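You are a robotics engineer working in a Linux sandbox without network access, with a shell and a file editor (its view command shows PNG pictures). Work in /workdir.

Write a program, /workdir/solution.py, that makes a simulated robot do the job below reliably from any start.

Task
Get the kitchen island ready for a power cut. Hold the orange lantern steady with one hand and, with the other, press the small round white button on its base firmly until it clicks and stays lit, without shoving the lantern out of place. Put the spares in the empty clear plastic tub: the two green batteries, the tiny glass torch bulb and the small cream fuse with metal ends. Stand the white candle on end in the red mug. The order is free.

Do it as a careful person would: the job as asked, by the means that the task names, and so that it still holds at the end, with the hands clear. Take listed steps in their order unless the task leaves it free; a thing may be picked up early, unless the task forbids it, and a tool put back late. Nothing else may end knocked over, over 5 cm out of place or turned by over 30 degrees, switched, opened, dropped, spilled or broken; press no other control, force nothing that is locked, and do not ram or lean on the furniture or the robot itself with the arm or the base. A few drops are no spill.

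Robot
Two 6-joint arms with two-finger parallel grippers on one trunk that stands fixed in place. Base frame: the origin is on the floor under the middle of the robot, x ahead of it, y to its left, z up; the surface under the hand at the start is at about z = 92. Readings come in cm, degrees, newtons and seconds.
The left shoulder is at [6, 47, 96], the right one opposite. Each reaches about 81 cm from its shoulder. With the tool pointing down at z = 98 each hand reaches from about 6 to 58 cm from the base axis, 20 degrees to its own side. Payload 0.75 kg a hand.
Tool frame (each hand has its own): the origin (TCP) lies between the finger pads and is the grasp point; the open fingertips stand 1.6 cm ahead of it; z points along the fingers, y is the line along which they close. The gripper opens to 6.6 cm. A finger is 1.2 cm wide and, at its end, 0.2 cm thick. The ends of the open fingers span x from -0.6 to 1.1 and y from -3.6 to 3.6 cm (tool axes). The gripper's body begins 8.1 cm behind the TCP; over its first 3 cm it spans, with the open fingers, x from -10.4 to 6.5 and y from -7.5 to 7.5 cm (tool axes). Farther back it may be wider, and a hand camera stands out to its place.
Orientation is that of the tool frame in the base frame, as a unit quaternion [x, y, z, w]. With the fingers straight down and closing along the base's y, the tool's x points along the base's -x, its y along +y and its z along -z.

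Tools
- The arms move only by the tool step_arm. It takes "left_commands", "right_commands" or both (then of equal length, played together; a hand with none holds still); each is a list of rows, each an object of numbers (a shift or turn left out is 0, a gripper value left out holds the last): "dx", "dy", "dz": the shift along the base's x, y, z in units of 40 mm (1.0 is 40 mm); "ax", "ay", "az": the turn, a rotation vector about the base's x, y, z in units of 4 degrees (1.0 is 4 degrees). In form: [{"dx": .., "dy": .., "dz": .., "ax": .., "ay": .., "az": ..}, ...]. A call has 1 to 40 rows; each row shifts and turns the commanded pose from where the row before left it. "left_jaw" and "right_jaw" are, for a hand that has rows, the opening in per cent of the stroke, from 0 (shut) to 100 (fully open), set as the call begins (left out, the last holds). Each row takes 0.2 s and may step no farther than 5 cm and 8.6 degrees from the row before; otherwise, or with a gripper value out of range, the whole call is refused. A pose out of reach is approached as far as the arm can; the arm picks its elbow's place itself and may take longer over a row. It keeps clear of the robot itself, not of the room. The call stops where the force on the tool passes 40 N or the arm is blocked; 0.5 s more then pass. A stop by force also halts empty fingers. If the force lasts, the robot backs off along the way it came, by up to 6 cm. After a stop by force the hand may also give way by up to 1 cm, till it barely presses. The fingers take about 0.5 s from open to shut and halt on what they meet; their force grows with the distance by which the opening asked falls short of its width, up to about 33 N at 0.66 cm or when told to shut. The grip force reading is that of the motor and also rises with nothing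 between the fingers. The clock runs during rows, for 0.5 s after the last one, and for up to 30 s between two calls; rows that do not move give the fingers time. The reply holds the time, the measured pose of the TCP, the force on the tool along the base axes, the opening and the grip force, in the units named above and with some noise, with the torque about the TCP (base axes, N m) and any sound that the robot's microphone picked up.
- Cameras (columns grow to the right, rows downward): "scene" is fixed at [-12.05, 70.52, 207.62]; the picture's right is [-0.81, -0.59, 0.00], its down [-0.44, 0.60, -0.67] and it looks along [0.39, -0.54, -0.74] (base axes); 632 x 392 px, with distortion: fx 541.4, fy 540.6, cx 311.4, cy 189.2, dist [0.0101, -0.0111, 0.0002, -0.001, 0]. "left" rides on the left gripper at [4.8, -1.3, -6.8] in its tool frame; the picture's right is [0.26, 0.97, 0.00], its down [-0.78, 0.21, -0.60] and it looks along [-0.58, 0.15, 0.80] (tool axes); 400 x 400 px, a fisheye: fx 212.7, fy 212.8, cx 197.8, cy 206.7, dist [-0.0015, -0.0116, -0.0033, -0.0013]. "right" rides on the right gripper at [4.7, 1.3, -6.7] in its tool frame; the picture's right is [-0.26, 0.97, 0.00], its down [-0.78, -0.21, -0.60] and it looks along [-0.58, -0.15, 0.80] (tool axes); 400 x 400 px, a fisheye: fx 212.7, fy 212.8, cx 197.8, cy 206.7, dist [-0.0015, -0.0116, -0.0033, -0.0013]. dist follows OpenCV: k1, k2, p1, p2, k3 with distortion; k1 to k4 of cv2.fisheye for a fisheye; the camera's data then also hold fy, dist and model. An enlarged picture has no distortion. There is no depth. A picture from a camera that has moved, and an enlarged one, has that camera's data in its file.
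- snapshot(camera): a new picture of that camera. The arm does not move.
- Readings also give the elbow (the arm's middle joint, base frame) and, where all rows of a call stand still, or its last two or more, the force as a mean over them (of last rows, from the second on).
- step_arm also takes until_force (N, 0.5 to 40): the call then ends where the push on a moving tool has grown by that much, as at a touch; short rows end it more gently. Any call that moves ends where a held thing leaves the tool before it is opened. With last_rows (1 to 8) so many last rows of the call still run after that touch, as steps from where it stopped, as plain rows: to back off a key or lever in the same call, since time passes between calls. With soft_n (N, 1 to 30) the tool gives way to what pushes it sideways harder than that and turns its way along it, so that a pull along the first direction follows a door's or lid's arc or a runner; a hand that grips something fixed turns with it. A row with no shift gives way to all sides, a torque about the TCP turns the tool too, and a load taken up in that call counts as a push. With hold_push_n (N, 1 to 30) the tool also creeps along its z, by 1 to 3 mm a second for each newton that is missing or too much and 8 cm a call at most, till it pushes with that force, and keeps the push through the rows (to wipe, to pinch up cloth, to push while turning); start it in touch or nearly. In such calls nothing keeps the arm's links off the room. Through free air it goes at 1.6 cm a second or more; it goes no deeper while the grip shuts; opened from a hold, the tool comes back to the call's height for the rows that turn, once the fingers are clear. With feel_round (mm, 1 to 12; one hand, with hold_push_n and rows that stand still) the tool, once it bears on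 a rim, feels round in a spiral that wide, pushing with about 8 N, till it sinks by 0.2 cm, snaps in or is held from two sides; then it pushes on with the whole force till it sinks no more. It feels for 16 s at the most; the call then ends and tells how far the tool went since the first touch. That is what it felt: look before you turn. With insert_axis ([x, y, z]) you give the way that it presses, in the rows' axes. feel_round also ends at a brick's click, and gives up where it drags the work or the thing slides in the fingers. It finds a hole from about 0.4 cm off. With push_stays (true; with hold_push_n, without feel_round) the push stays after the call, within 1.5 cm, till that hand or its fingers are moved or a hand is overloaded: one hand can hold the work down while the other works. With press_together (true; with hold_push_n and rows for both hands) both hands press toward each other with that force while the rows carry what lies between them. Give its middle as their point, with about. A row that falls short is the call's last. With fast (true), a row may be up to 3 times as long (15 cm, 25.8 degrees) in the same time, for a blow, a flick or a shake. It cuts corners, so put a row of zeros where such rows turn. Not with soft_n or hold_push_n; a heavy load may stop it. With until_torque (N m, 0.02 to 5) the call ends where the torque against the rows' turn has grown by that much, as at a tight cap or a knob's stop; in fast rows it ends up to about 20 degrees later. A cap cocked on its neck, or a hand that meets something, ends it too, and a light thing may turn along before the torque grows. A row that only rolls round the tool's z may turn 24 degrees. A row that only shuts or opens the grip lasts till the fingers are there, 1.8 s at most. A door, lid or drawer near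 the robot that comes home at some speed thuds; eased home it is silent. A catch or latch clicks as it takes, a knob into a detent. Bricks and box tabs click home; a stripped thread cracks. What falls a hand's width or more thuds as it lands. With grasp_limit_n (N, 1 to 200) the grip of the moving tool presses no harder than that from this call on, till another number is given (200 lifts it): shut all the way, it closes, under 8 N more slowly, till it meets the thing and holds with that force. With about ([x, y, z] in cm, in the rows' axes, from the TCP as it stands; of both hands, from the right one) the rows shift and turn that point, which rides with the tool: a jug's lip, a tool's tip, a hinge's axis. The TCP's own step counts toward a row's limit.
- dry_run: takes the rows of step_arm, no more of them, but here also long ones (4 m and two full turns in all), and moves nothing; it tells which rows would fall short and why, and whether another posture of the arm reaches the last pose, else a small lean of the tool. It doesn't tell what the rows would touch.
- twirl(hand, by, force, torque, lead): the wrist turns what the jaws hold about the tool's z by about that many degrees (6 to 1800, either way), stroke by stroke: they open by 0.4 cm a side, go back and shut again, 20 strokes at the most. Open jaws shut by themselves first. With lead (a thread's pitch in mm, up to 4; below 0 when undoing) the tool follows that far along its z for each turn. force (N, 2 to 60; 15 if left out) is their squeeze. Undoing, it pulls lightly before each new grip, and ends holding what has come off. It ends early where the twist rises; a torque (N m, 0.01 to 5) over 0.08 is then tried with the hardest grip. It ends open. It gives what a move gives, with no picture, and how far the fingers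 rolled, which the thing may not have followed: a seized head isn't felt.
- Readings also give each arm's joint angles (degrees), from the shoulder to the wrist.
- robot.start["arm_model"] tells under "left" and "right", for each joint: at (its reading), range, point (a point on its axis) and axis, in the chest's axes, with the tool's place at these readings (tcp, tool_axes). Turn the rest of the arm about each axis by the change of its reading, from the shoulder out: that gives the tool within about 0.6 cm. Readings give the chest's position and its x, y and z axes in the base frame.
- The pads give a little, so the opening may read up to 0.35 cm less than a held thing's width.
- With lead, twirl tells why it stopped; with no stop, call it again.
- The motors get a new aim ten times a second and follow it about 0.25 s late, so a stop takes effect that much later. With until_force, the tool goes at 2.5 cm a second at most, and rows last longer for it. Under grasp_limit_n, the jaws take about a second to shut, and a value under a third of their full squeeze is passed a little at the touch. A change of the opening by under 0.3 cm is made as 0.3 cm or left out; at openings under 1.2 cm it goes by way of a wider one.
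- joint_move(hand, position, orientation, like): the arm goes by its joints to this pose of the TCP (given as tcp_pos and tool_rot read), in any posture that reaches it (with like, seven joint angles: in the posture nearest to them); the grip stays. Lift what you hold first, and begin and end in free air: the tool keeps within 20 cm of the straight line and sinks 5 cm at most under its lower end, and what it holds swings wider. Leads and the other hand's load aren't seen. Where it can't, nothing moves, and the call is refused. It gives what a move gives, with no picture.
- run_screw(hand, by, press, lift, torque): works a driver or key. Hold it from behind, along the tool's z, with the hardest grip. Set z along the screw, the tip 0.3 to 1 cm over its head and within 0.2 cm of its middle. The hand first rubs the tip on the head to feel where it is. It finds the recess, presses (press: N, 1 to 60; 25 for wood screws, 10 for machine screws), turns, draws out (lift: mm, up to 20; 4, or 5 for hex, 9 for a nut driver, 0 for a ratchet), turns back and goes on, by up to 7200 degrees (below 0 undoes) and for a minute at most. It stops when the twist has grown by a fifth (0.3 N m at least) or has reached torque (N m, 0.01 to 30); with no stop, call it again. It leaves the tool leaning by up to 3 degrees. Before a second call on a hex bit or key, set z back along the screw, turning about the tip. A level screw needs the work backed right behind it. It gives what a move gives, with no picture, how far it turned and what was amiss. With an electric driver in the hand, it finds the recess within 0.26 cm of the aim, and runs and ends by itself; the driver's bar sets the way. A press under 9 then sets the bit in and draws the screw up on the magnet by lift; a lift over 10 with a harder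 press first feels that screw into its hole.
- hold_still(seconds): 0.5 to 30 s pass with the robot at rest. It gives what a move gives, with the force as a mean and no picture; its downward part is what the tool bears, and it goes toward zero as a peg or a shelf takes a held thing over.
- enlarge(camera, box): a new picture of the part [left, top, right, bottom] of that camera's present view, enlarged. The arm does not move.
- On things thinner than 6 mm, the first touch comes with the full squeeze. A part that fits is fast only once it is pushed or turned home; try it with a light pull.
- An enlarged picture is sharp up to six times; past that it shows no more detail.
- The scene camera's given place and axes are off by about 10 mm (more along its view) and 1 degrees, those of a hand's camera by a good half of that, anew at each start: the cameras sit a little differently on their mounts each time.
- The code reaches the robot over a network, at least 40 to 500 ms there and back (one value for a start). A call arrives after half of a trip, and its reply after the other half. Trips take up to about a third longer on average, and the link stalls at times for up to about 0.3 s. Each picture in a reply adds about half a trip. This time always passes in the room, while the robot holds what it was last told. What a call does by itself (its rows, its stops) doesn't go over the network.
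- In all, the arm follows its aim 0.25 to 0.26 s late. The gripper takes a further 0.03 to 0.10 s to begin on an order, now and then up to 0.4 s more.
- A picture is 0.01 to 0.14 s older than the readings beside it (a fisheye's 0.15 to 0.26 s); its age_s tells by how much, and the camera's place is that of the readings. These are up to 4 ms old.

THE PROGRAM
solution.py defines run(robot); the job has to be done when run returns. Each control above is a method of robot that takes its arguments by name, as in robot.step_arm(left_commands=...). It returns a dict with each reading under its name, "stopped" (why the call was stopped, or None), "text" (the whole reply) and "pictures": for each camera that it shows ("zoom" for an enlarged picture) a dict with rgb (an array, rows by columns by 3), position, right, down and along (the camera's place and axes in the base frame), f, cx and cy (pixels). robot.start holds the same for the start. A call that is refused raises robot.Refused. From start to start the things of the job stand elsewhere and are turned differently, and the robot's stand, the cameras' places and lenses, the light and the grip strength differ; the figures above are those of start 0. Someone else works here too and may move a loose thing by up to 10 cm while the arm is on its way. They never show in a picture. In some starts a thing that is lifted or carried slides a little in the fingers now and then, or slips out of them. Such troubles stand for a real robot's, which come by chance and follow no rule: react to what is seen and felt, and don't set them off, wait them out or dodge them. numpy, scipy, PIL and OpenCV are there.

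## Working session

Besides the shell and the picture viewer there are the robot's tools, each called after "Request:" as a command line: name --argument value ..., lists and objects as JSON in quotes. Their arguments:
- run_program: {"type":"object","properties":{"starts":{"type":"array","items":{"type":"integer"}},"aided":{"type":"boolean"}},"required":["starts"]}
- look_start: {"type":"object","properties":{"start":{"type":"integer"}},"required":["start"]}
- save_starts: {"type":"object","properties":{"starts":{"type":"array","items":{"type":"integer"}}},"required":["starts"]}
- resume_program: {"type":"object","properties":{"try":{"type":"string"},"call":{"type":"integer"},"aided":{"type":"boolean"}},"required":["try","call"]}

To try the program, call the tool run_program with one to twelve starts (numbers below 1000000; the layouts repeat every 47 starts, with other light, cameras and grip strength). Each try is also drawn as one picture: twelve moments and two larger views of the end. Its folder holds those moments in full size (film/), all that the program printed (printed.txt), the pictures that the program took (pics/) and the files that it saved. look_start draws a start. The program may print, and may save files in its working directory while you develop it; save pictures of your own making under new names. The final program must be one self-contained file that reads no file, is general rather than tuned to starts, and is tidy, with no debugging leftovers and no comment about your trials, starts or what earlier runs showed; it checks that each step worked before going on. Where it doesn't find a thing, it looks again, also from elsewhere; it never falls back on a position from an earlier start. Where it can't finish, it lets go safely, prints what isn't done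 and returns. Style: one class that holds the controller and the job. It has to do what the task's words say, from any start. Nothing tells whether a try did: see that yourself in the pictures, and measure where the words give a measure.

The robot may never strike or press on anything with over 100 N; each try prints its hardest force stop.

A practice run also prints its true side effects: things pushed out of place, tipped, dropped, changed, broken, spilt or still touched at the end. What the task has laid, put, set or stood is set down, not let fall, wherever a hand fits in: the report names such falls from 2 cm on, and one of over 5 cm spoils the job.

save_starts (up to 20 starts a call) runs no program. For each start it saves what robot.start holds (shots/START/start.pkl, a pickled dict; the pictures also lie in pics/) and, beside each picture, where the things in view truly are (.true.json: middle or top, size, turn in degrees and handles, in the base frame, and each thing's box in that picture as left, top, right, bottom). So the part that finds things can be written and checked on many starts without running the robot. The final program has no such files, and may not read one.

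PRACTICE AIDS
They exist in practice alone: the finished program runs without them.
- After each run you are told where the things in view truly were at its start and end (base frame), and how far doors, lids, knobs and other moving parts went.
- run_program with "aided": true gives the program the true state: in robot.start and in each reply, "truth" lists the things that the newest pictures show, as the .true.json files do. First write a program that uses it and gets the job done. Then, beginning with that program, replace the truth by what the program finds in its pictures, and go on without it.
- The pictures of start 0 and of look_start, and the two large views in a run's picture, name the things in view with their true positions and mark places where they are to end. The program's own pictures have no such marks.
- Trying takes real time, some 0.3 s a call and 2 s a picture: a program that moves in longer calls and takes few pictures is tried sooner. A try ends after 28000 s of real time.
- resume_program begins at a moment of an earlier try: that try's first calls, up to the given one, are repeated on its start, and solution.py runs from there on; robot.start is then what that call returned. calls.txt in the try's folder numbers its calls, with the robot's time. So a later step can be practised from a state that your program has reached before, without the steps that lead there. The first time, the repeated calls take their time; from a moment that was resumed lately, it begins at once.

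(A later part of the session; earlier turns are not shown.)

```bash
cd /workdir && cat src/40_ctrl.py src/50_see.py
```

```text
# ----------------------------------------------------------------- the job

class PowerCutJob:
    """Drives both arms, keeps track of the things and does the job."""

    def __init__(self, robot):
        self.robot, self.reply = robot, robot.start
        self.random = np.random.default_rng(0)
        self.arms = [make_arm(name, robot.start) for name in ("left", "right")]
        for arm in self.arms:
            camera, (tcp, tool) = make_view(robot.start["pictures"][arm.name]), self.read_pose(arm)
            arm.lens, arm.lens_axes = (camera.position - tcp) @ tool, tool.T @ camera.axes
        self.scene_error = np.zeros(6)
        self.chart = np.zeros(CHART_SHAPE, np.float32)
        self.edge = WORK_LOW[0]
        self.things, self.last_seen, self.vain_searches, self.let_go = [], {}, [], None
        self.lantern_place, self.misses, self.clicked = None, 0, False

    # -- readings

    def call(self, control, **arguments):
        """Uses one of the robot's controls and keeps its readings. A click at the held lantern is its button's."""
        reply = getattr(self.robot, control)(**arguments)
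        if "left_tcp_pos" in reply:
            self.reply = reply
        if "click" in str(reply.get("heard")) and any(map(self.holds_lantern, self.arms)):
            self.clicked = True
        return reply

    def other(self, arm):
        return self.arms[arm is self.arms[0]]

    def holds_lantern(self, arm):
        return arm.held is not None and arm.held.thing.kind == "lantern"

    def width(self, arm):
        return self.reply[f"{arm.name}_width"]

    def read_pose(self, arm):
        return (np.array(self.reply[f"{arm.name}_tcp_pos"]),
                Rotation.from_quat(self.reply[f"{arm.name}_tool_rot"]).as_matrix())

    def read_joints(self, arm, pose=None):
        """The motors' angles, refined by the tool's pose, which reads more finely."""
        q = np.array(self.reply[f"{arm.name}_joint angles"])[arm.joints] * arm.sense
        fine = inverse(arm, *(pose or self.read_pose(arm)), np.sign(q[4]))
        return fine if np.abs(fine - q).max() < 1.0 else q

    def joints(self, arm):
        return self.read_joints(arm) + arm.offsets

    def pose(self, arm, q=None):
        """The best estimate of the tool's true pose."""
        tcp, tool = forward(arm, self.joints(arm) if q is None else q)
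        return tcp + arm.slip[:3], turn(arm.slip[3:]) @ tool

    def solve(self, arm, tcp, tool, branch):
        return inverse(arm, tcp - arm.slip[:3], turn(-arm.slip[3:]) @ tool, branch)

    # -- moving

    def send(self, arm, aims, rest=1, **options):
        """Leads the aim through some joint angles, the first of which it is at."""
        tcp, tool = forward(arm, np.array(aims))
        steps = np.hstack([np.diff(tcp, axis=0), turn_between(tool[:-1], tool[1:])]) if len(aims) > 1 else []
        rows = []
        for step in steps:
            parts = int(max(length(step[:3]) / 4.8, length(step[3:]) / 8.3)) + 1
            rows += [dict(zip(("dx", "dy", "dz", "ax", "ay", "az"), (step / 4 / parts).tolist()))] * parts
        rows += [{"dx": 0.0}] * rest
        for first in range(0, len(rows), 40):
            reply = self.call("step_arm", **{f"{arm.name}_commands": rows[first:first + 40]}, **options)
            if reply["stopped"]:
                for each in self.arms:      # a stop puts the aims where the arms are
                    each.burden, each.way = np.zeros(3), np.zeros(6)
                    each.aim = self.aim_for(each, self.joints(each))
                raise Setback(f"the {arm.name} arm was stopped: {reply['stopped']}")
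        return reply

    def aim_for(self, arm, q):
        """The aim that brings the soft joints to a posture, against their friction and the arm's burden."""
        return q - arm.offsets + trail(arm, q, arm.way) + joint_torques(arm, q, arm.burden) / STIFFNESS

    def drive(self, arm, path, pace=2.8, **options):
        """Follows a path of joint angles through free air at some cm a row."""
        last = turned = self.joints(arm)
        aims = [self.aim_for(arm, last)]
        for goal in path:
            tcp, tool = forward(arm, np.linspace(last, goal, 9))
            extent = max(length(np.diff(tcp, axis=0)).sum(), length(turn_between(tool[:-1], tool[1:])).sum() / 2.4,
                         np.abs(goal - last).max() / 2.8)
            for q in np.linspace(last, goal, int(extent / pace) + 2)[1:]:
                clear = np.abs(q - turned) > 0.08
                arm.way, turned = np.where(clear, np.sign(q - turned), arm.way), np.where(clear, q, turned)
                aims.append(self.aim_for(arm, q))
            last = goal
        self.send(arm, aims, **options)
        arm.aim = self.aim_for(arm, self.joints(arm))

    def calibrate_friction(self, arm):
        """Rocks all joints a little and sets the leads by the motion that is lost on turning back."""
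        middle, lost = self.joints(arm), []
        for way in (1, -1, 1):
            goal = middle + way * np.array([1.2, -1.8, 2.0, 2.0, 2.0, 2.0])
            self.drive(arm, [goal], pace=0.7)
            lost.append((goal - self.joints(arm)) / (trail(arm, middle, arm.way) - trail(arm, middle, -arm.way)))
        arm.friction = np.clip(0.9 * arm.friction * (1 + np.mean(lost[1:], axis=0)), 0.2, 1.6)

    def shift_aim(self, arm, aim):
        """Moves an arm's aim, whether or not the joints can follow."""
        aims, arm.aim = np.linspace(arm.aim, aim, 4), aim
        return self.send(arm, aims, rest=2)

    def bear(self, arm, force, q):
        """Makes the fingertips exert a force on what they touch at a posture, or less if the strain reads high."""
        change = joint_torques(arm, q, force - arm.burden)
        arm.way = np.where(np.abs(change) > 0.02, np.sign(change), arm.way)
        for arm.burden in np.linspace(arm.burden, force, 2 + int(length(force - arm.burden) / 5) * force.any())[1:]:
            if length(self.shift_aim(arm, self.aim_for(arm, q))[f"{arm.name}_mean force"]) > 24:
                break

    def line(self, arm, q, tcp, tool, count=None):
        """Joint angles along the straight way from a posture to a tool pose."""
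        start, facing = self.pose(arm, q)
        swing = turn_between(facing, tool)
        count = count or int(max(length(tcp - start), length(swing) / 3)) + 1
        share = np.linspace(0, 1, count + 1)[1:, None]
        return self.solve(arm, start + share * (tcp - start), turn(share * swing) @ facing, np.sign(q[4]))

    def glide(self, arm, tcp, tool, within=0.4, pace=1.0):
        """Moves the tool straight to a pose, leg by leg, and corrects what the soft joints leave over."""
        owed = np.zeros(6)
        for _ in range(len(self.line(arm, self.joints(arm), tcp, tool)) // 3 + 3):
            here = self.joints(arm)
            path = self.line(arm, here, tcp, tool)[:4]
            if np.abs(np.diff(np.vstack([here, path]), axis=0)).max() > 25:
                raise Setback(f"the {arm.name} arm cannot move straight there")
            self.drive(arm, path, pace)
            (reached, facing), owed = self.pose(arm), owed + path[-1] - self.joints(arm)
            if length(reached - self.pose(arm, self.joints(arm) + owed)[0]) > 1.8:
                self.send(arm, [arm.aim + owed, arm.aim])
                raise Setback(f"something is in the {arm.name} hand's way")
            if length(reached - tcp) < within and length(turn_between(facing, tool)) < 8 * within:
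                break

    def withdraw(self, arm):
        """Takes a hand back out the way it went in, at the second try if need be."""
        way_out, arm.way_out = arm.way_out, None
        if way_out:
            try:
                self.glide(arm, *way_out, within=0.8)
            except Setback:
                self.glide(arm, *way_out, within=0.8)

    def set_jaw(self, arm, opening, force=200):
        """Opens or shuts a gripper and gives the width it comes to."""
        self.send(arm, [self.joints(arm)], rest=6 if force < 200 else 3, grasp_limit_n=force,
                  **{f"{arm.name}_jaw": float(np.clip(100 * opening / STROKE, 0, 100))})
        arm.opening = self.width(arm)
        return arm.opening

    # -- planning

    def solids(self, arm, without=()):
        """All that an arm has to keep clear of, but for the worktop. A lost thing may be anywhere round its place."""
        other = self.other(arm)
        lost = [cylinder(spot, spot + 9 * UP, 15) for kind, spot in self.last_seen.items()
                if kind in TALL and self.missing(kind) and kind not in self.vain_searches]
        return arm_solids(other, self.joints(other)) + [MAST] + self.standing(without) + lost

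    def standing(self, without=()):
        """The solids that stand on the worktop."""
        back = back_of_worktop(self.edge)
        for thing in self.things:
            if thing.kind != "lantern" and thing.centre[0] > self.edge + FREE_DEPTH - 5:
                back = eased(back, thing.centre + 4 * UP, 6)
        return [back] + [solid for thing in self.besides(without) for solid in thing_solids(thing)]

    def besides(self, without):
        return [thing for thing in self.things if not any(thing is left_out for left_out in without)]

    def gaps(self, arm, q, solids, opening=None):
        """The gaps that postures leave to each of the solids, to the worktop and to the arm itself.

        The hand counts as it is, or as empty if an opening is given. Its fingertips may near the worktop.
        """
        load = arm.held.spheres if arm.held and opening is None else None
        centres, radii = arm_spheres(arm, q, arm.opening if opening is None else opening, load)
        surface = eased(worktop, forward(arm, q)[0][..., None, :])
        return np.array([clearance(centres, radii, [solid]) for solid in solids + [surface]]
                        + [own_gap(arm, q, centres, radii) + 1.5])

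    def gap(self, arm, q, solids, opening=None):
        return self.gaps(arm, q, solids, opening).min(0)

    def route(self, arm, goal, margin=2.5):
        """A clear path of straight legs in joint space, or None. Near its ends it may be as tight as they are."""
        start, solids = self.joints(arm), self.solids(arm)
        ends = np.array([start, goal])
        end_tcps, end_gaps = forward(arm, ends)[0], self.gaps(arm, ends, solids)

        def clear(a, b):
            q = np.linspace(a, b, int(np.abs(b - a).max() / 2.5) + 3)
            tcp = forward(arm, q)[0]
            away = length(tcp[:, None] - end_tcps)
            allowed = np.minimum(margin, (end_gaps[:, None] - 0.3 + 0.12 * away).min(2))
            needed = np.maximum(allowed.min(0), np.minimum(allowed, 0.8))
            inward = np.minimum(self.edge + 4 if arm.held else 10, (end_tcps[:, 0] - 2 + 0.1 * away).min(1))
            upward = np.minimum(TOP + 11, (end_tcps[:, 2] - 1.5 + 0.15 * away).min(1))
            return ((tcp[:, 0] > inward) & (tcp[:, 2] > upward)).all() and (self.gaps(arm, q, solids) > needed).all()

        def apart(a, b):
            return length(JOINT_WEIGHTS * (a - b))

        def link(paths, via):
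            nearest = sorted(paths[1:], key=lambda path: apart(path[-1], via))[:2]
            return next((path + [via] for path in paths[:1] + nearest if clear(path[-1], via)), None)

        if clear(start, goal):
            return [goal]
        outward, homeward = [[start]], [[goal]]
        for spread in (12, 25, 8, 45):
            share = np.clip(self.random.uniform(-0.2, 1.2, (500, 1)), 0, 1)
            vias = start + share * (goal - start) + self.random.normal(0, spread, (500, 6)) / JOINT_WEIGHTS
            vias = vias[comfort(arm, vias) > 0]
            vias = vias[self.gap(arm, vias, solids) > margin]
            for via in vias[np.argsort(apart(vias, start) + apart(vias, goal))][:50]:
                out, back = link(outward, via), link(homeward, via)
                if out and back:
                    return out[1:] + back[-2::-1]
                outward, homeward = outward + [out] * bool(out), homeward + [back] * bool(back)
        return None

    def travel(self, arm, goal, path=None):
        """Moves an arm to a posture by a clear way."""
        path = path or self.route(arm, goal)
        if path is None:
            raise Setback(f"the {arm.name} arm has no clear way")
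        self.drive(arm, path)
        if np.abs(self.joints(arm) - goal).max() > 8:
            motor = goal - arm.offsets
            tcp, tool = forward(arm, motor)
            self.call("joint_move", hand=arm.name, position=tcp.tolist(),
                      orientation=Rotation.from_matrix(tool).as_quat().tolist(),
                      like=np.insert(motor * arm.sense, 2, 0).tolist())

    def postures(self, arm, tcp, tool):
        """For each tool pose, the more comfortable of the wrist's two postures, and its comfort."""
        both = np.array([self.solve(arm, tcp, tool, branch) for branch in (1, -1)])
        ease = comfort(arm, both)
        bent_down = (ease[0] > 3) & (np.abs(both[0, ..., 3]) < 125) | (ease[0] >= ease[1])
        return np.where(bent_down[..., None], both[0], both[1]), np.where(bent_down, ease[0], ease[1])

    def reach_costs(self, arm, tcp, tool, back, strength=0.0):
        """The postures on the straight way to tool poses from a little back, and what their joint angles cost.

        With strength, a bent elbow is worth more: a stretched arm cannot tell force from friction.
        """
        q = self.postures(arm, tcp, tool)[0]
        way = np.array([q] + [self.solve(arm, tcp + share * back, tool, np.sign(q[:, 4])) for share in (0.2, 0.55, 1)])
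        ease = np.where(np.abs(np.diff(way, axis=0)).max((0, 2)) < 25, comfort(arm, way).min(0), -1)
        costs = 1.5 * np.exp(-np.abs(ease) / 5) + strength * np.exp((40 - q[:, 2]) / 12) + 0.5 * (q[:, 4] < 0)
        return way, np.where(ease > 0, costs, np.inf)

    def with_gaps(self, arm, way, costs, solids, opening, most=1500):
        """Adds what the closeness of the solids costs. Only some of the cheaper ways are checked and stay in."""
        tried = np.argsort(costs + 2 * self.random.gumbel(size=len(costs)))[:min(most, np.isfinite(costs).sum())]
        gap = np.zeros(len(costs))
        gap[tried] = np.inf
        for q in way:
            tried = tried[gap[tried] > 0.25]
            gap[tried] = np.minimum(gap[tried], self.gap(arm, q[tried], solids, opening))
        return np.where(gap > 0.25, costs + 5 * np.exp(-np.abs(gap) / 0.7), np.inf)

    def rest_posture(self, arm):
        """The folded posture that hides least of the worktop from the scene camera."""
        swings = np.sign(arm.shoulder[1]) * np.arange(-15, 91, 15)
        postures = np.array([[swing, -35, 95, 0, 100, 0] for swing in swings], float)
        camera = self.robot.start["pictures"]["scene"]["position"]
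        rays = unit(plane_grid(WORK_LOW, (WORK_HIGH - WORK_LOW).astype(int) // 4, cell=4).reshape(-1, 3) - camera)
        centres, radii = arm_spheres(arm, postures, STROKE)
        miss = length(np.cross((centres - camera)[:, :, None], rays)) - radii[:, None]
        return postures[np.argmin((miss < 2).any(1).sum(1) + np.abs(swings) / 15)]

    def park(self, arm):
        """Folds an arm away, unless it holds something."""
        goal = self.rest_posture(arm)
        if not arm.held and np.abs(self.joints(arm) - goal).max() > 12:
            self.travel(arm, goal)

    # -- seeing

    def mask_arms(self, view, own=None):
        """Marks the robot's arms as hiding the room, then takes the view's colour balance."""
        for arm in self.arms:
            q = self.joints(arm)
            load = arm.held.spheres if arm.held else np.zeros((0, 4))
            centres, radii = arm_spheres(arm, q, arm.opening, load)
            if arm is own:
                tcp, tool = self.pose(arm)
                for side in (-1, 1):
                    paint(view.seen, project(view, tcp + finger_outline(side, arm.opening) @ tool.T), 0)
                first = len(radii) - len(load)
                centres, radii = np.vstack([centres[:8], centres[first:]]), np.r_[radii[:8], radii[first:]]
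            for centre, radius in zip(centres, radii + 0.6 * (arm is not own)):
                if unit(centre - view.position) @ view.axes[:, 2] > 0.3:
                    paint(view.seen, project(view, ring(centre, centre - view.position, 1.15 * radius, 12)), 0)
        if view.model == "fisheye":
            rows, cols = np.indices(view.seen.shape)
            off_centre = np.hypot(cols - view.centre[0], rows - view.centre[1])
            view.seen[(off_centre > view.focal[0]) | (rows > view.centre[1] + 0.58 * view.focal[1])] = 0
        view.seen = grow(view.seen, -2)
        view.white = worktop_colour(view)
        return view

    def scene_picture(self, picture):
        return moved(make_view(picture), self.scene_error)

    def scene_view(self, points, detail=0.09):
        """One view of some points, joined from enlargements that resolve detail cm."""
        whole = self.scene_picture(self.robot.start["pictures"]["scene"])
        size = np.array(whole.rgb.shape[1::-1])
        zoom = np.clip(np.median(length(points - whole.position)) / whole.focal[0] / detail, 1.2, 5.8)
        pixels = np.clip(project(whole, points.reshape(-1, 3)), 0, size - 1)
        pixels = pixels[((pixels > 0) & (pixels < size - 1)).all(1)]
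        if not len(pixels):
            return None
        tile, low, high = size / zoom, pixels.min(0) - 2, pixels.max(0) + 2
        tiles = []
        for top in spaced(low[1], high[1], tile[1]):
            row = pixels[(pixels[:, 1] >= top) & (pixels[:, 1] <= top + tile[1]), 0]
            for left in spaced(row.min() - 2, row.max() + 2, tile[0]) if len(row) else ():
                corner = np.clip([left, top], 0, size - tile)
                box = np.round(np.r_[corner, corner + tile]).astype(int).tolist()
                tiles.append(self.scene_picture(self.call("enlarge", camera="scene", box=box)["pictures"]["zoom"]))
        return self.mask_arms(tiles[0] if len(tiles) == 1 else mosaic(tiles, whole))

    def hand_picture(self, arm, picture):
        """A hand camera's picture, placed where the camera is thought to be."""
        view = make_view(picture)
        view.read_axes, read_tool = view.axes, view.axes @ arm.lens_axes.T
        view.motors = self.read_joints(arm, (view.position - read_tool @ arm.lens, read_tool))
        tcp, tool = self.pose(arm, view.motors + arm.offsets)
        view.position, view.axes = tcp + tool @ (arm.lens + arm.lens_error), tool @ arm.lens_axes
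        view.arm, view.points = arm, None
        return self.mask_arms(view, arm)

    def magnified(self, view, point, radius):
        """An enlargement round a point of the view that a hand camera has just taken."""
        half = np.clip(radius * view.focal[0] / length(point - view.position), 34, 150)
        middle = np.clip(project(view, point), half, view.rgb.shape[0] - half)
        box = np.round(np.r_[middle - half, middle + half]).astype(int).tolist()
        zoom = make_view(self.call("enlarge", camera=view.arm.name, box=box)["pictures"]["zoom"])
        zoom.position, zoom.axes = view.position, view.axes @ view.read_axes.T @ zoom.axes
        return self.mask_arms(zoom, view.arm)

    def tool_of(self, view):
        """The tool's pose, from the pose of its camera."""
        tool = view.axes @ view.arm.lens_axes.T
        return view.position - tool @ (view.arm.lens + view.arm.lens_error), tool

    def learn_pose(self, view):
        """Refits an arm's joint offsets to all its registered views, and keeps what the newest leaves over."""
        arm = view.arm
        arm.fixes.append((view.motors, *self.tool_of(view)))
        motors, tcps, tools = (np.array(part) for part in zip(*arm.fixes))

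        def misfit(offsets):
            tcp, tool = forward(arm, motors + offsets)
            return np.hstack([tcps - tcp, turn_between(tool, tools)])

        arm.offsets = least_squares(lambda x: np.r_[(misfit(x) / POSE_SPREAD).ravel(), x / JOINT_SPREAD],
                                    arm.offsets, loss="soft_l1").x
        arm.slip = misfit(arm.offsets)[-1]

    def extend_chart(self, view):
        """Adds what a view shows of the grain where the chart has none yet."""
        found = grain(view)
        if found is not None:
            window, points, _, pattern, _ = found
            slope = 2.2 if view.model is None else 1.2
            steep = length((points - view.position)[..., :2]) < slope * (view.position[2] - TOP)
            blank = (self.chart[window] == 0) & (points[..., 0] > self.edge + 0.6)
            self.chart[window] = np.where(blank & steep, pattern, self.chart[window])

    def glance(self, arm):
        return self.hand_picture(arm, self.call("snapshot", camera=arm.name)["pictures"][arm.name])

    def snap(self, arm):
        """Takes a hand picture and, where the chart allows, corrects the hand's pose by it."""
        view = self.glance(arm)
        fixed = register(self.chart, view, 1.0 if len(arm.fixes) > 2 else 2.5)
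        if fixed is None:
            return view
        self.learn_pose(fixed)
        if fixed.position[2] > TOP + 14:
            self.extend_chart(fixed)
        return fixed

    def vantage(self, arm, point, distance, toward=-UP, slant=30, without=()):
        """A posture from which the hand camera sees a point well, looking roughly along toward, or None."""
        count = 2500
        rays = unit(toward + self.random.normal(0, np.radians(slant) / 1.5, (count, 3)))
        beside_fingers = unit(arm.lens_axes @ [0, -0.42, 1])
        tools = frame(rays, self.random.normal(size=(count, 3))) @ frame(beside_fingers, [0, 1.0, 0]).T
        lenses = point - rays * distance * self.random.uniform(0.9, 1.25, (count, 1))
        q, ease = self.postures(arm, lenses - tools @ arm.lens, tools)
        cost = length(rays - toward) * 60 / slant + effort(self.joints(arm), q) + 0.1 * np.maximum(12 - ease, 0)
        sights = np.linspace(point - 2.5 * rays, lenses, 25, axis=1)
        order = np.argsort(cost)
        order = order[((ease > 2) & (clearance(sights, 0, self.standing(without)) > 0.7))[order]][:700]
        order = order[self.gap(arm, q[order], self.solids(arm)) > 3] if len(order) else order
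        return q[order[0]] if len(order) else None

    def look_at(self, arm, point, distance, **options):
        """Brings a hand camera to see a point and takes a picture, or gives None."""
        for _ in range(2):
            posture = self.vantage(arm, point, distance, **options)
            path = None if posture is None else self.route(arm, posture)
            if path is not None:
                self.travel(arm, posture, path)
                return self.snap(arm)
        return None

    # -- the first survey

    def survey(self):
        """Charts the worktop, calibrates the cameras and finds the things."""
        glimpses = [self.hand_picture(arm, self.robot.start["pictures"][arm.name]) for arm in self.arms]
        for arm in self.arms:
            folded = self.rest_posture(arm)
            self.drive(arm, [np.r_[self.joints(arm)[0], folded[1:]], folded])
        scene = self.scene_view(plane_grid(WORK_LOW, (WORK_HIGH - WORK_LOW).astype(int) // 2 + 1, cell=2))
        self.edge = front_edge(scene)
        self.extend_chart(scene)
        self.things = list(filter(None, [self.detect("lantern", [scene])]))
        views = [register(self.chart, view, 3.0) for view in glimpses]
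        for arm, glimpse, first in zip(self.arms, glimpses, views[:]):
            if first is not None:
                self.learn_pose(first)
            own = [glimpse]
            for inward, aside in ((18, 42), (17, 22), (9, 6)):
                spot = at_height([self.edge + inward, aside * np.sign(arm.shoulder[1])], 0)
                own.append(self.look_at(arm, spot, 30))
            self.calibrate_friction(arm)
            self.park(arm)
            own = [view for view in own if view is not None]
            self.calibrate_lens(arm, own)
            views += own[1:]
        self.take_stock(self.calibrate_scene(scene, [view for view in views if view and view.points is not None]))

    def calibrate_lens(self, arm, views):
        """Finds where the hand camera truly sits on its hand."""
        for _ in range(3):
            in_tool = [SimpleNamespace(**{**vars(view), "position": arm.lens, "axes": arm.lens_axes}) for view in views]
            error = camera_offset(in_tool, arm.opening)
            if error is not None:
                arm.lens_error = error
                return
            spot = at_height([self.edge + 8, arm.shoulder[1] * self.random.uniform(0.7, 1.1)], 0)
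            views = list(filter(None, views + [self.look_at(arm, spot, 18)]))
        raise Setback(f"the {arm.name} camera does not show the fingertips")

    def calibrate_scene(self, scene, views):
        """Fits the scene camera's pose to the hand views, redraws the chart and gives all views anew."""
        picks = [np.linspace(0, len(view.points) - 1, 40).astype(int) for view in views]

        def placed(values):
            camera, result = moved(scene, values[:6]), []
            for i, view in enumerate(views):
                arm, first = view.arm, 6 + 6 * (view.arm is self.arms[1])
                tcp, tool = forward(arm, view.motors + values[first:first + 6])
                rays = (view.points[picks[i]] - scene.position) @ scene.axes @ camera.axes.T
                lens = SimpleNamespace(**{**vars(view), "position": tcp + tool @ (arm.lens + arm.lens_error),
                                          "axes": tool @ arm.lens_axes})
                result.append((moved(lens, values[18 + 6 * i:24 + 6 * i]),
                               camera.position + rays * (TOP - camera.position[2]) / rays[:, 2:]))
            return result

        spread = np.r_[np.ones(6), JOINT_SPREAD, JOINT_SPREAD, np.tile(POSE_SPREAD, len(views))]

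        def misfit(values):
            errors = [project(view, points) - view.pixels[pick] for (view, points), pick in zip(placed(values), picks)]
            return np.r_[np.ravel(errors) / 0.7, values / spread]

        start = np.r_[np.zeros(6), self.arms[0].offsets, self.arms[1].offsets, np.zeros(6 * len(views))]
        values = least_squares(misfit, start, method="lm", x_scale=spread, max_nfev=12 * len(start)).x
        self.scene_error = values[:6]
        scene, views = moved(scene, values[:6]), [view for view, _ in placed(values)]
        self.chart[:], self.edge = 0, front_edge(scene)
        for arm in self.arms:
            arm.fixes = []
        for view in [scene] + views:
            self.extend_chart(view)
        for view in views:
            self.learn_pose(view)
        return [scene] + views
```

```bash
cd /workdir && cat src/60_track.py src/70_carry.py
```

```text
    # -- keeping track of the things

    def known(self, kind):
        """The first thing of a kind that is known and not yet where it belongs, or None."""
        return next((thing for thing in self.things if thing.kind.endswith(kind) and not thing.home), None)

    def missing(self, kind):
        """Whether a thing of a kind is neither known to stand somewhere nor in a hand."""
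        things = self.things + [arm.held.thing for arm in self.arms if arm.held]
        return sum(thing.kind.endswith(kind) for thing in things) < (2 if kind == "battery" else 1)

    def contents(self, kind):
        """The things that have been put in the tub or the mug."""
        return [thing for thing in self.things
                if thing.home and kind == ("mug" if thing.kind.endswith("candle") else "tub")]

    def unhidden(self, views, without=(), point=None):
        """Views in which the known things, or those in front of a point, count as unseen."""
        return [hiding(view, [thing for thing in self.besides(without) if point is None or thing.kind == "battery"
                              or length(thing.centre - view.position) < length(point - view.position) + 3])
                for view in views]

    def detect(self, kind, views, point=None, reach=13.0, without=()):
        """Finds a thing of a kind, besides the known ones, near a point or anywhere. Gives None if there is none."""
        deepest = self.edge + FREE_DEPTH + (0 if kind == "tub" else 5)      # the glasses at the back look like a tub
        low, high = np.array([self.edge - 1, WORK_LOW[1]]), np.array([deepest, WORK_HIGH[1]])
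        if point is not None:
            low, high = np.maximum(low, point[:2] - reach), np.minimum(high, point[:2] + reach)
        taken = [cylinder(*on(thing, part[:2]), part[2])
                 for thing in self.besides(without) for part in SHAPES[thing.kind]]
        if not views or (high - low).min() < 1:
            return None
        views = self.unhidden(views, without)
        thing = likeliest(kind, views, low, high, lambda at: clearance(at[..., None, :], 0, taken) > 0.4, self.random)
        if thing is None or thing.score < ENOUGH[kind]:
            return None
        if kind == "lantern" and facing_evidence(thing, views) < 0:
            thing.yaw = wrap(thing.yaw + 180)
        return thing

    def sight(self, kind, views, point, **options):
        """Like detect, but finds a battery whether it stands or lies."""
        shapes = ("battery", "lying battery") if kind.endswith("battery") else (kind,)
        found = [self.detect(shape, views, point, **options) for shape in shapes]
        views = self.unhidden(views, options.get("without", ()))
        return max(filter(None, found), default=None,
                   key=lambda thing: agreement(thing, views) + 0.1 * (thing.kind == "battery"))

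    def take_stock(self, views):
        """Finds all things in the views of the survey."""
        self.things = []
        for kind in ("lantern", "mug", "battery", "battery", "tub", "candle", "fuse", "bulb"):
            self.things += filter(None, [self.detect(kind, views)])

    def review(self, view=None):
        """Notes where a tall thing has been moved to, by a view or a new one of the scene camera."""
        view = view or self.mask_arms(self.scene_picture(self.call("snapshot", camera="scene")["pictures"]["scene"]))
        for thing in self.things:
            if thing.kind in ("lantern", "mug", "battery") and not thing.home:
                if settle(thing, [view], 0.5, self.random).score < 0.6 * ENOUGH[thing.kind]:
                    found = self.detect(thing.kind, [view], thing.centre, without=[thing])
                    if found and found.score > 1.25 * ENOUGH[thing.kind] and length(found.centre - thing.centre) > 2.5:
                        thing.centre, thing.yaw = found.centre, found.yaw

    def search(self, kind):
        """Looks for a thing that is missing: where it was last seen, and then ever more widely."""
        last, views = self.last_seen.get(kind), []
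        spots = [] if last is None else [last] * 2
        spots += [at_height([self.edge + self.random.uniform(8, 22), y], 0) for y in (20, -5, 42, -30, -50, 8, -18, 30)]
        for count, spot in enumerate(spots):
            near = last if count < 2 else None
            for arm in sorted(self.arms, key=lambda arm: length(arm.shoulder - spot))[:1 + (count == 1)]:
                self.park(self.other(arm))
                toward = unit(spot - arm.shoulder + self.random.normal(0, 25, 3) - 90 * UP)
                views += filter(None, [self.look_at(arm, spot, 27, toward=toward)])
            if count in (0, 2):
                self.park(arm)
                corner, size = (WORK_LOW, WORK_HIGH - WORK_LOW) if near is None else (near[:2] - 13, np.full(2, 26))
                views += filter(None, [self.scene_view(plane_grid(corner, size.astype(int) // 2 + 1, cell=2))])
            thing = self.sight(kind, views, near)
            if thing:
                thing.credit = 2 * (last is not None and length(thing.centre - last) < 1.5)
                for content in self.contents(kind):
                    content.centre = content.centre + thing.centre - last
                self.things.append(thing)
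                return
        self.vain_searches.append(kind)

    def obtain(self, kind):
        """A thing of a kind that is yet to be dealt with. It is searched for if none is known."""
        if not self.known(kind) and self.vain_searches.count(kind) < 3:
            self.search(kind)
        if not self.known(kind):
            raise Setback(f"no {kind} is to be seen")
        return self.known(kind)

    def find_obstacles(self):
        """Searches for the missing ones of the things that a hand could knock against."""
        for kind in TALL:
            while self.missing(kind) and kind not in self.vain_searches:
                self.search(kind)

    def forget(self, thing):
        self.things, self.last_seen[thing.kind.split()[-1]] = self.besides([thing]), thing.centre

    def confirm(self, thing, views):
        """Corrects a thing's pose by close views. It is a setback if they do not show it there."""
        inside = self.contents("tub") if thing.kind == "tub" else []
        views = self.unhidden(filter(None, views), [thing] + inside, thing.centre)
        found = settle(thing, views, 0.7, self.random, both_ends=len(views) > 1)
        if found.score > 0.8 * ENOUGH[thing.kind] and length(found.centre - thing.centre) < 2.5:
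            thing.centre, thing.yaw = found.centre, found.yaw
        elif thing.credit:
            thing.credit -= 1
        else:
            self.forget(thing)
            raise Setback(f"the {thing.kind} does not show where it was")

    def overview(self, thing):
        """An enlargement of a thing from the scene camera."""
        reach, height = size_of(thing.kind)[1] + 3, max(part[3][2] for part in LOOKS[thing.kind]) + 2
        corners = [[x, y, z] for x in (-reach, reach) for y in (-reach, reach) for z in (0, height)]
        return self.scene_view(thing.centre + corners, detail=0.13)

    def look_at_end(self, candle, side):
        """A view of one end of the candle from somewhere above, and an enlargement of that end."""
        tip = on(candle, [8 * side, 0, 1.05])
        arm = min(self.arms, key=lambda arm: length(arm.shoulder - tip))
        self.park(self.other(arm))
        view = self.look_at(arm, tip, 15, toward=unit(self.random.normal(-UP, 0.2)), slant=20, without=[candle])
        if view is None:
            raise Setback("the candle's end cannot be seen")
        self.confirm(candle, [view])
        return view, self.magnified(view, on(candle, [8 * side, 0, 1.05]), 2.8)

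    def find_wick(self, candle):
        """Looks at both ends of the candle until the wick shows, and makes the candle's x axis point to it."""
        clarity = np.zeros(2)
        for _ in range(4):
            views, ends = zip(*[self.look_at_end(candle, side) for side in (1, -1)])
            self.confirm(candle, views)
            clarity += [wick_contrast(end, on(candle, [8 * side, 0, 1.05]), side * heading(candle.yaw))
                        for end, side in zip(ends, (1, -1))]
            if clarity.max() > 0.08 + 2 * clarity.min():
                break
        candle.yaw = wrap(candle.yaw + 180 * (clarity[1] > clarity[0]))

    # -- picking and placing

    def tub_places(self, kind, tub, facings):
        """Random poses for a spare in the tub, what each costs and the way up from it.

        The less room a pose leaves for batteries that are yet to come, the more it costs.
        """
        small, solids, count = kind in SMALL, self.standing()[1:], len(facings)
        drop = 0.35 * small + 3.5 * self.random.random(count) ** 3
        facings = facings @ turn(small * self.random.normal(0, 10, (count, 3)))
        centres, radii = thing_spheres(kind)
        centres = centres @ np.swapaxes(facings, 1, 2)
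        lowest = (centres[..., 2] - radii).min(1) if small else 0
        origins = on(tub, np.c_[self.random.uniform(-4, 4, (count, 2)), TUB_FLOOR + drop - lowest])
        room, below = (room_for(kind, origins - fall * UP, facings, solids) for fall in (0, drop[:, None]))
        costs = (1.3 if small else 2) * drop + 3 * (drop > 1.6) + 4 * np.exp(-np.maximum(below, -0.8) / 0.5)
        costs[drop - lowest > 3.9] = np.inf
        if not any(thing.kind.endswith("battery") for thing in self.contents("tub")):
            spots = on(tub, plane_grid([-3.2, -3.2], (9, 9), TUB_FLOOR - TOP, 0.8).reshape(-1, 3))
            spots = spots[room_for("battery", spots, np.eye(3), solids) > 0.3]
            apart = np.min([length((origins + centre)[:, None, :2] - spots[:, :2])
                            for centre in centres.swapaxes(0, 1)], axis=0)
            left = ramp(apart - radii[0] - GRIPS["battery"][0] / 2, 0.3, 1.3).sum(1)
            costs += 15 * (1 - left / (len(spots) + 1)) if small else 12 * np.exp(-left / 4)
        return origins, facings, np.where(room > 0.25, costs, np.inf), (TUB_HEIGHT + 2.5 - drop[:, None]) * UP

    def mug_places(self, kind, mug, facings):
        """Poses for the candle on its foot in the mug, what each costs and the way up from it."""
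        facings = facings @ about(1, -90)
        origins = mug.centre + MUG_FLOOR * UP - facings @ SHAPES[kind][0][0]
        return origins, facings, np.zeros(len(facings)), np.tile(10.5 * UP, (len(facings), 1))

    def worktop_places(self, kind, worktop, facings):
        """Random poses on the free worktop, what each costs and the way up from it."""
        origins = self.random.uniform([self.edge + 8, -45, TOP], [self.edge + 22, 45, TOP], (len(facings), 3))
        room = room_for(kind, origins, facings, self.standing() + [lambda p: p[..., 0] - self.edge + 1])
        costs = 6 * np.exp(-np.abs(room) / 3) + np.maximum(length(origins - worktop.centre) - 45, 0) / 2
        return origins, facings, np.where(room > 2, costs, np.inf), np.tile(7 * UP, (len(facings), 1))

    def rate_grasps(self, arm, thing, solids, strength=0.0, count=4000, lifting=True):
        """The possible ones of some random grasps, in the thing's own frame, with their ways in and their costs."""
        tcp, tool, cost = grasps(thing.kind, self.random, count, lifting)
        back, facing = 7 * unit(UP - tool[:, 2, 1, None] * tool[..., 1] - tool[..., 2]), about(2, thing.yaw)
        way, reach = self.reach_costs(arm, on(thing, tcp), facing @ tool, back @ facing.T, strength)
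        cost = self.with_gaps(arm, way, cost + reach, solids, GRIPS[thing.kind][1], most=max(1500, count // 3))
        options = SimpleNamespace(tcp=tcp, tool=tool, back=back, way=way.swapaxes(0, 1), cost=cost)
        return among(options, np.isfinite(cost))

    def plan_place(self, arm, thing, grasp, target, count=40000):
        """The cheapest way to set a thing down with one of some grasps: in the tub, in the mug or on the worktop."""
        if not len(grasp.cost):
            return None
        grasp = among(grasp, np.arange(count) % len(grasp.cost))
        places = {"tub": self.tub_places, "mug": self.mug_places, "worktop": self.worktop_places}[target.kind]
        outstretched = bearing(target.centre - arm.shoulder) - bearing(grasp.tool[..., 2])
        facings = about(2, self.random.normal(outstretched, self.random.choice([25, 140], count)))
        origin, facing, cost, back = places(thing.kind, target, facings)
        for tried in arm.held.tried if arm.held else ():
            cost += 6 * np.exp(-(length(origin - tried) / 2.5) ** 2)
        tcp, tool = origin + np.einsum("nij,nj->ni", facing, grasp.tcp), facing @ grasp.tool
        way, reach = self.reach_costs(arm, tcp, tool, back)
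        cost = self.with_gaps(arm, way, grasp.cost + cost + reach + effort(grasp.way[:, -1], way[-1]),
                              self.solids(arm, [thing]), GRIPS[thing.kind][0] + 1, most=count // 5)
        best = cost.argmin()
        return SimpleNamespace(arm=arm, grasp=among(grasp, best), origin=origin[best], tcp=tcp[best], tool=tool[best],
                               back=back[best], posture=way[-1, best], cost=cost[best])

    def approach(self, arm, thing, grasp):
        """Opens the fingers for a thing and brings them to where the way in to a grasp begins."""
        self.park(self.other(arm))
        if abs(self.width(arm) - GRIPS[thing.kind][1]) > 0.3:
            self.set_jaw(arm, GRIPS[thing.kind][1])
        self.travel(arm, grasp.way[-1])

    def close_in(self, arm, thing, grasp, short=0.0):
        """Moves along the way in to a grasp, up to a share of it short of its end."""
        tool = about(2, thing.yaw) @ grasp.tool
        arm.way_out = on(thing, grasp.tcp + grasp.back), tool
        self.glide(arm, on(thing, grasp.tcp + short * grasp.back), tool, 0.4 if short else 0.2)

    def grip(self, arm, thing, grasp):
        """Shuts the fingers on a thing. It is a setback if they do not come to its width."""
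        width, opening, force = GRIPS[thing.kind]
        if not -0.5 < self.set_jaw(arm, 0, force) - width < 0.4:
            self.set_jaw(arm, opening)
            raise Setback(f"the grip on the {thing.kind} failed")
        arm.held = SimpleNamespace(thing=thing, grasp=grasp, width=arm.opening, posture=self.joints(arm),
                                   spheres=np.zeros((0, 4)), tried=[])

    def check_grip(self, arm):
        """It is a setback if the fingers have lost what they held."""
        if arm.held and self.width(arm) < 0.55 * arm.held.width:
            thing, arm.held = arm.held.thing, None
            self.set_jaw(arm, GRIPS[thing.kind][1])
            if thing.kind == "lantern":
                self.bear(arm, np.zeros(3), self.joints(arm))
            else:
                thing.centre, self.let_go = at_height(self.pose(arm)[0], 0), thing
                self.forget(thing)
            raise Setback(f"the {thing.kind} has slipped out of the {arm.name} hand")

    def lower(self, arm, tcp, tool, beyond):
        """Lowers a load to a pose, or some cm beyond it, until it is felt to rest. Gives its height above the pose."""
        self.glide(arm, tcp + 0.9 * UP, tool, within=0.25)
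        (here, tool), lag = self.pose(arm), 0
        while lag < 0.3 and here[2] > tcp[2] - beyond + 0.1:
            goal = here - min(0.45, here[2] - tcp[2] + beyond) * UP
            self.drive(arm, self.line(arm, self.joints(arm), goal, tool), pace=0.5)
            here, tool = self.pose(arm)
            lag = max(lag + here[2] - goal[2] - 0.1, 0)
        self.check_grip(arm)
        return here[2] - tcp[2]

    def release(self, arm, opening):
        """Lets go of the held thing where it is, and notes its pose."""
        (tcp, tool), thing, grasp = self.pose(arm), arm.held.thing, arm.held.grasp
        facing = tool @ grasp.tool.T
        thing.centre, thing.yaw = at_height(tcp - facing @ grasp.tcp, 0), bearing(facing[:, 0])
        self.set_jaw(arm, opening)
        arm.held, self.things = None, self.besides([thing]) + [thing]

    def put(self, arm, target):
        """Sets the held thing down at a target, and tells whether there was a way to."""
        thing, grasp, tried = arm.held.thing, among(arm.held.grasp, None), arm.held.tried
        grasp.way, inside = self.joints(arm)[None, None], target.kind != "worktop"
        place = cheapest([self.plan_place(arm, thing, grasp, target)])
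        if place is None or inside and len(tried) > 2:
            return False
        self.travel(arm, place.posture)
        view, planned = self.snap(arm), target.centre
        if inside:
            self.confirm(target, [view, self.overview(target)])
        tcp = place.tcp + target.centre - planned
        self.check_grip(arm)
        self.glide(arm, tcp + place.back, place.tool, within=0.7)
        arm.way_out = tcp + place.back, place.tool
        tried.append(place.origin)
        height = self.lower(arm, tcp, place.tool, beyond={"candle": 0.9, "battery": 0.2}.get(thing.kind, 0))
        if height > 0.8 and len(tried) == 1:
            raise Setback(f"the {thing.kind} comes to rest too high")
        self.release(arm, STROKE if target.kind == "mug" else GRIPS[thing.kind][0] + 1)
        if inside:
            thing.home, self.let_go = True, thing
        if target.kind == "mug":
            thing.kind, thing.centre = "standing candle", target.centre
        self.withdraw(arm)
        return True

    def pick(self, thing, targets):
        """Takes a thing up so that it can be set down at the first possible one of some targets."""
        if thing.kind == "candle":
            self.find_wick(thing)
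        for target in targets:
            for count in (4000, 40000):
                options = ((arm, self.rate_grasps(arm, thing, self.solids(arm), count=count)) for arm in self.arms)
                plan = cheapest(self.plan_place(arm, thing, grasp, target) for arm, grasp in options)
                if plan:
                    return self.take(plan.arm, thing, plan.grasp)
        raise Setback(f"no hand can take the {thing.kind}")

    def take(self, arm, thing, grasp):
        """Closes in on a thing, checking its place on the way, grips it and lifts it."""
        self.approach(arm, thing, grasp)
        for short in (0.45, 0):
            self.confirm(thing, [self.snap(arm)])
            self.close_in(arm, thing, grasp, short)
        self.grip(arm, thing, grasp)
        centres, radii = thing_spheres(thing.kind)
        arm.held.spheres, self.things = np.c_[(centres - grasp.tcp) @ grasp.tool, radii], self.besides([thing])
        self.withdraw(arm)
        self.check_grip(arm)
        return arm

    def deliver(self, kind, container, count=1):
        """Sees to it that a container holds count things of a kind.

        A thing goes by way of the worktop if it needs another grip or the other arm.
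        """
        container = self.obtain(container)
        self.check_delivery(container)
        self.find_obstacles()
        while sum(thing.kind.endswith(kind) for thing in self.contents(container.kind)) < count:
            nearby = worktop_before(min(self.arms, key=lambda arm: length(arm.shoulder - container.centre)))
            laden = next((arm for arm in self.arms if arm.held), None)
            arm = laden or self.pick(self.obtain(kind), [container, nearby])
            if not self.put(arm, container):
                self.put(arm, nearby)
                raise Setback(f"the {kind} has to be gripped anew")
            self.check_delivery(container)

    def look_into(self, container):
        """Views of a container from a hand above it and from the scene camera. Corrects its pose by them."""
        arm = min(self.arms, key=lambda arm: length(self.pose(arm)[0] - container.centre))
        above = self.look_at(arm, container.centre + 4 * UP, 18, slant=20,
                             without=[container] + self.contents(container.kind))
        self.park(arm)
        views = [view for view in (above, self.overview(container)) if view]
        self.confirm(container, views)
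        return views

    def shows_inside(self, thing, container, views):
        """Whether views show a thing in a container. Notes where it has come to rest."""
        found = self.sight("standing candle" if container.kind == "mug" else thing.kind, views, container.centre,
                           reach=4.8 if container.kind == "tub" else 2.8, without=[thing, container])
        if found:
            thing.kind, thing.centre, thing.yaw = found.kind, found.centre, found.yaw
        return bool(found)

    def check_delivery(self, container):
        """Looks for the thing that last left a hand, if that was at a container.

        One that slipped has to show inside. One that was set down inside may be hidden, but must not show outside.
        """
        thing = self.let_go
        if thing and length(thing.centre - container.centre) < 12:
            views = self.look_into(container)
            self.let_go = None
            if self.shows_inside(thing, container, views):
                thing.home, self.things = True, self.besides([thing]) + [thing]
            elif thing.home:
                stray = self.sight(thing.kind.split()[-1], views, container.centre)
                if stray and stray.score > 1.2 * ENOUGH[stray.kind]:
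                    self.things = self.besides([thing]) + [stray]
                    raise Setback(f"the {stray.kind} lies beside the {container.kind}")
            for other in self.contents(container.kind):
                if other is not thing:
                    self.shows_inside(other, container, views)
        self.let_go = None

    def unload(self):
        """Sets down on the worktop whatever the hands still hold."""
        for arm in self.arms:
            if arm.held and not self.put(arm, worktop_before(arm)):
                raise Setback(f"there is no room for the {arm.held.thing.kind}")
```

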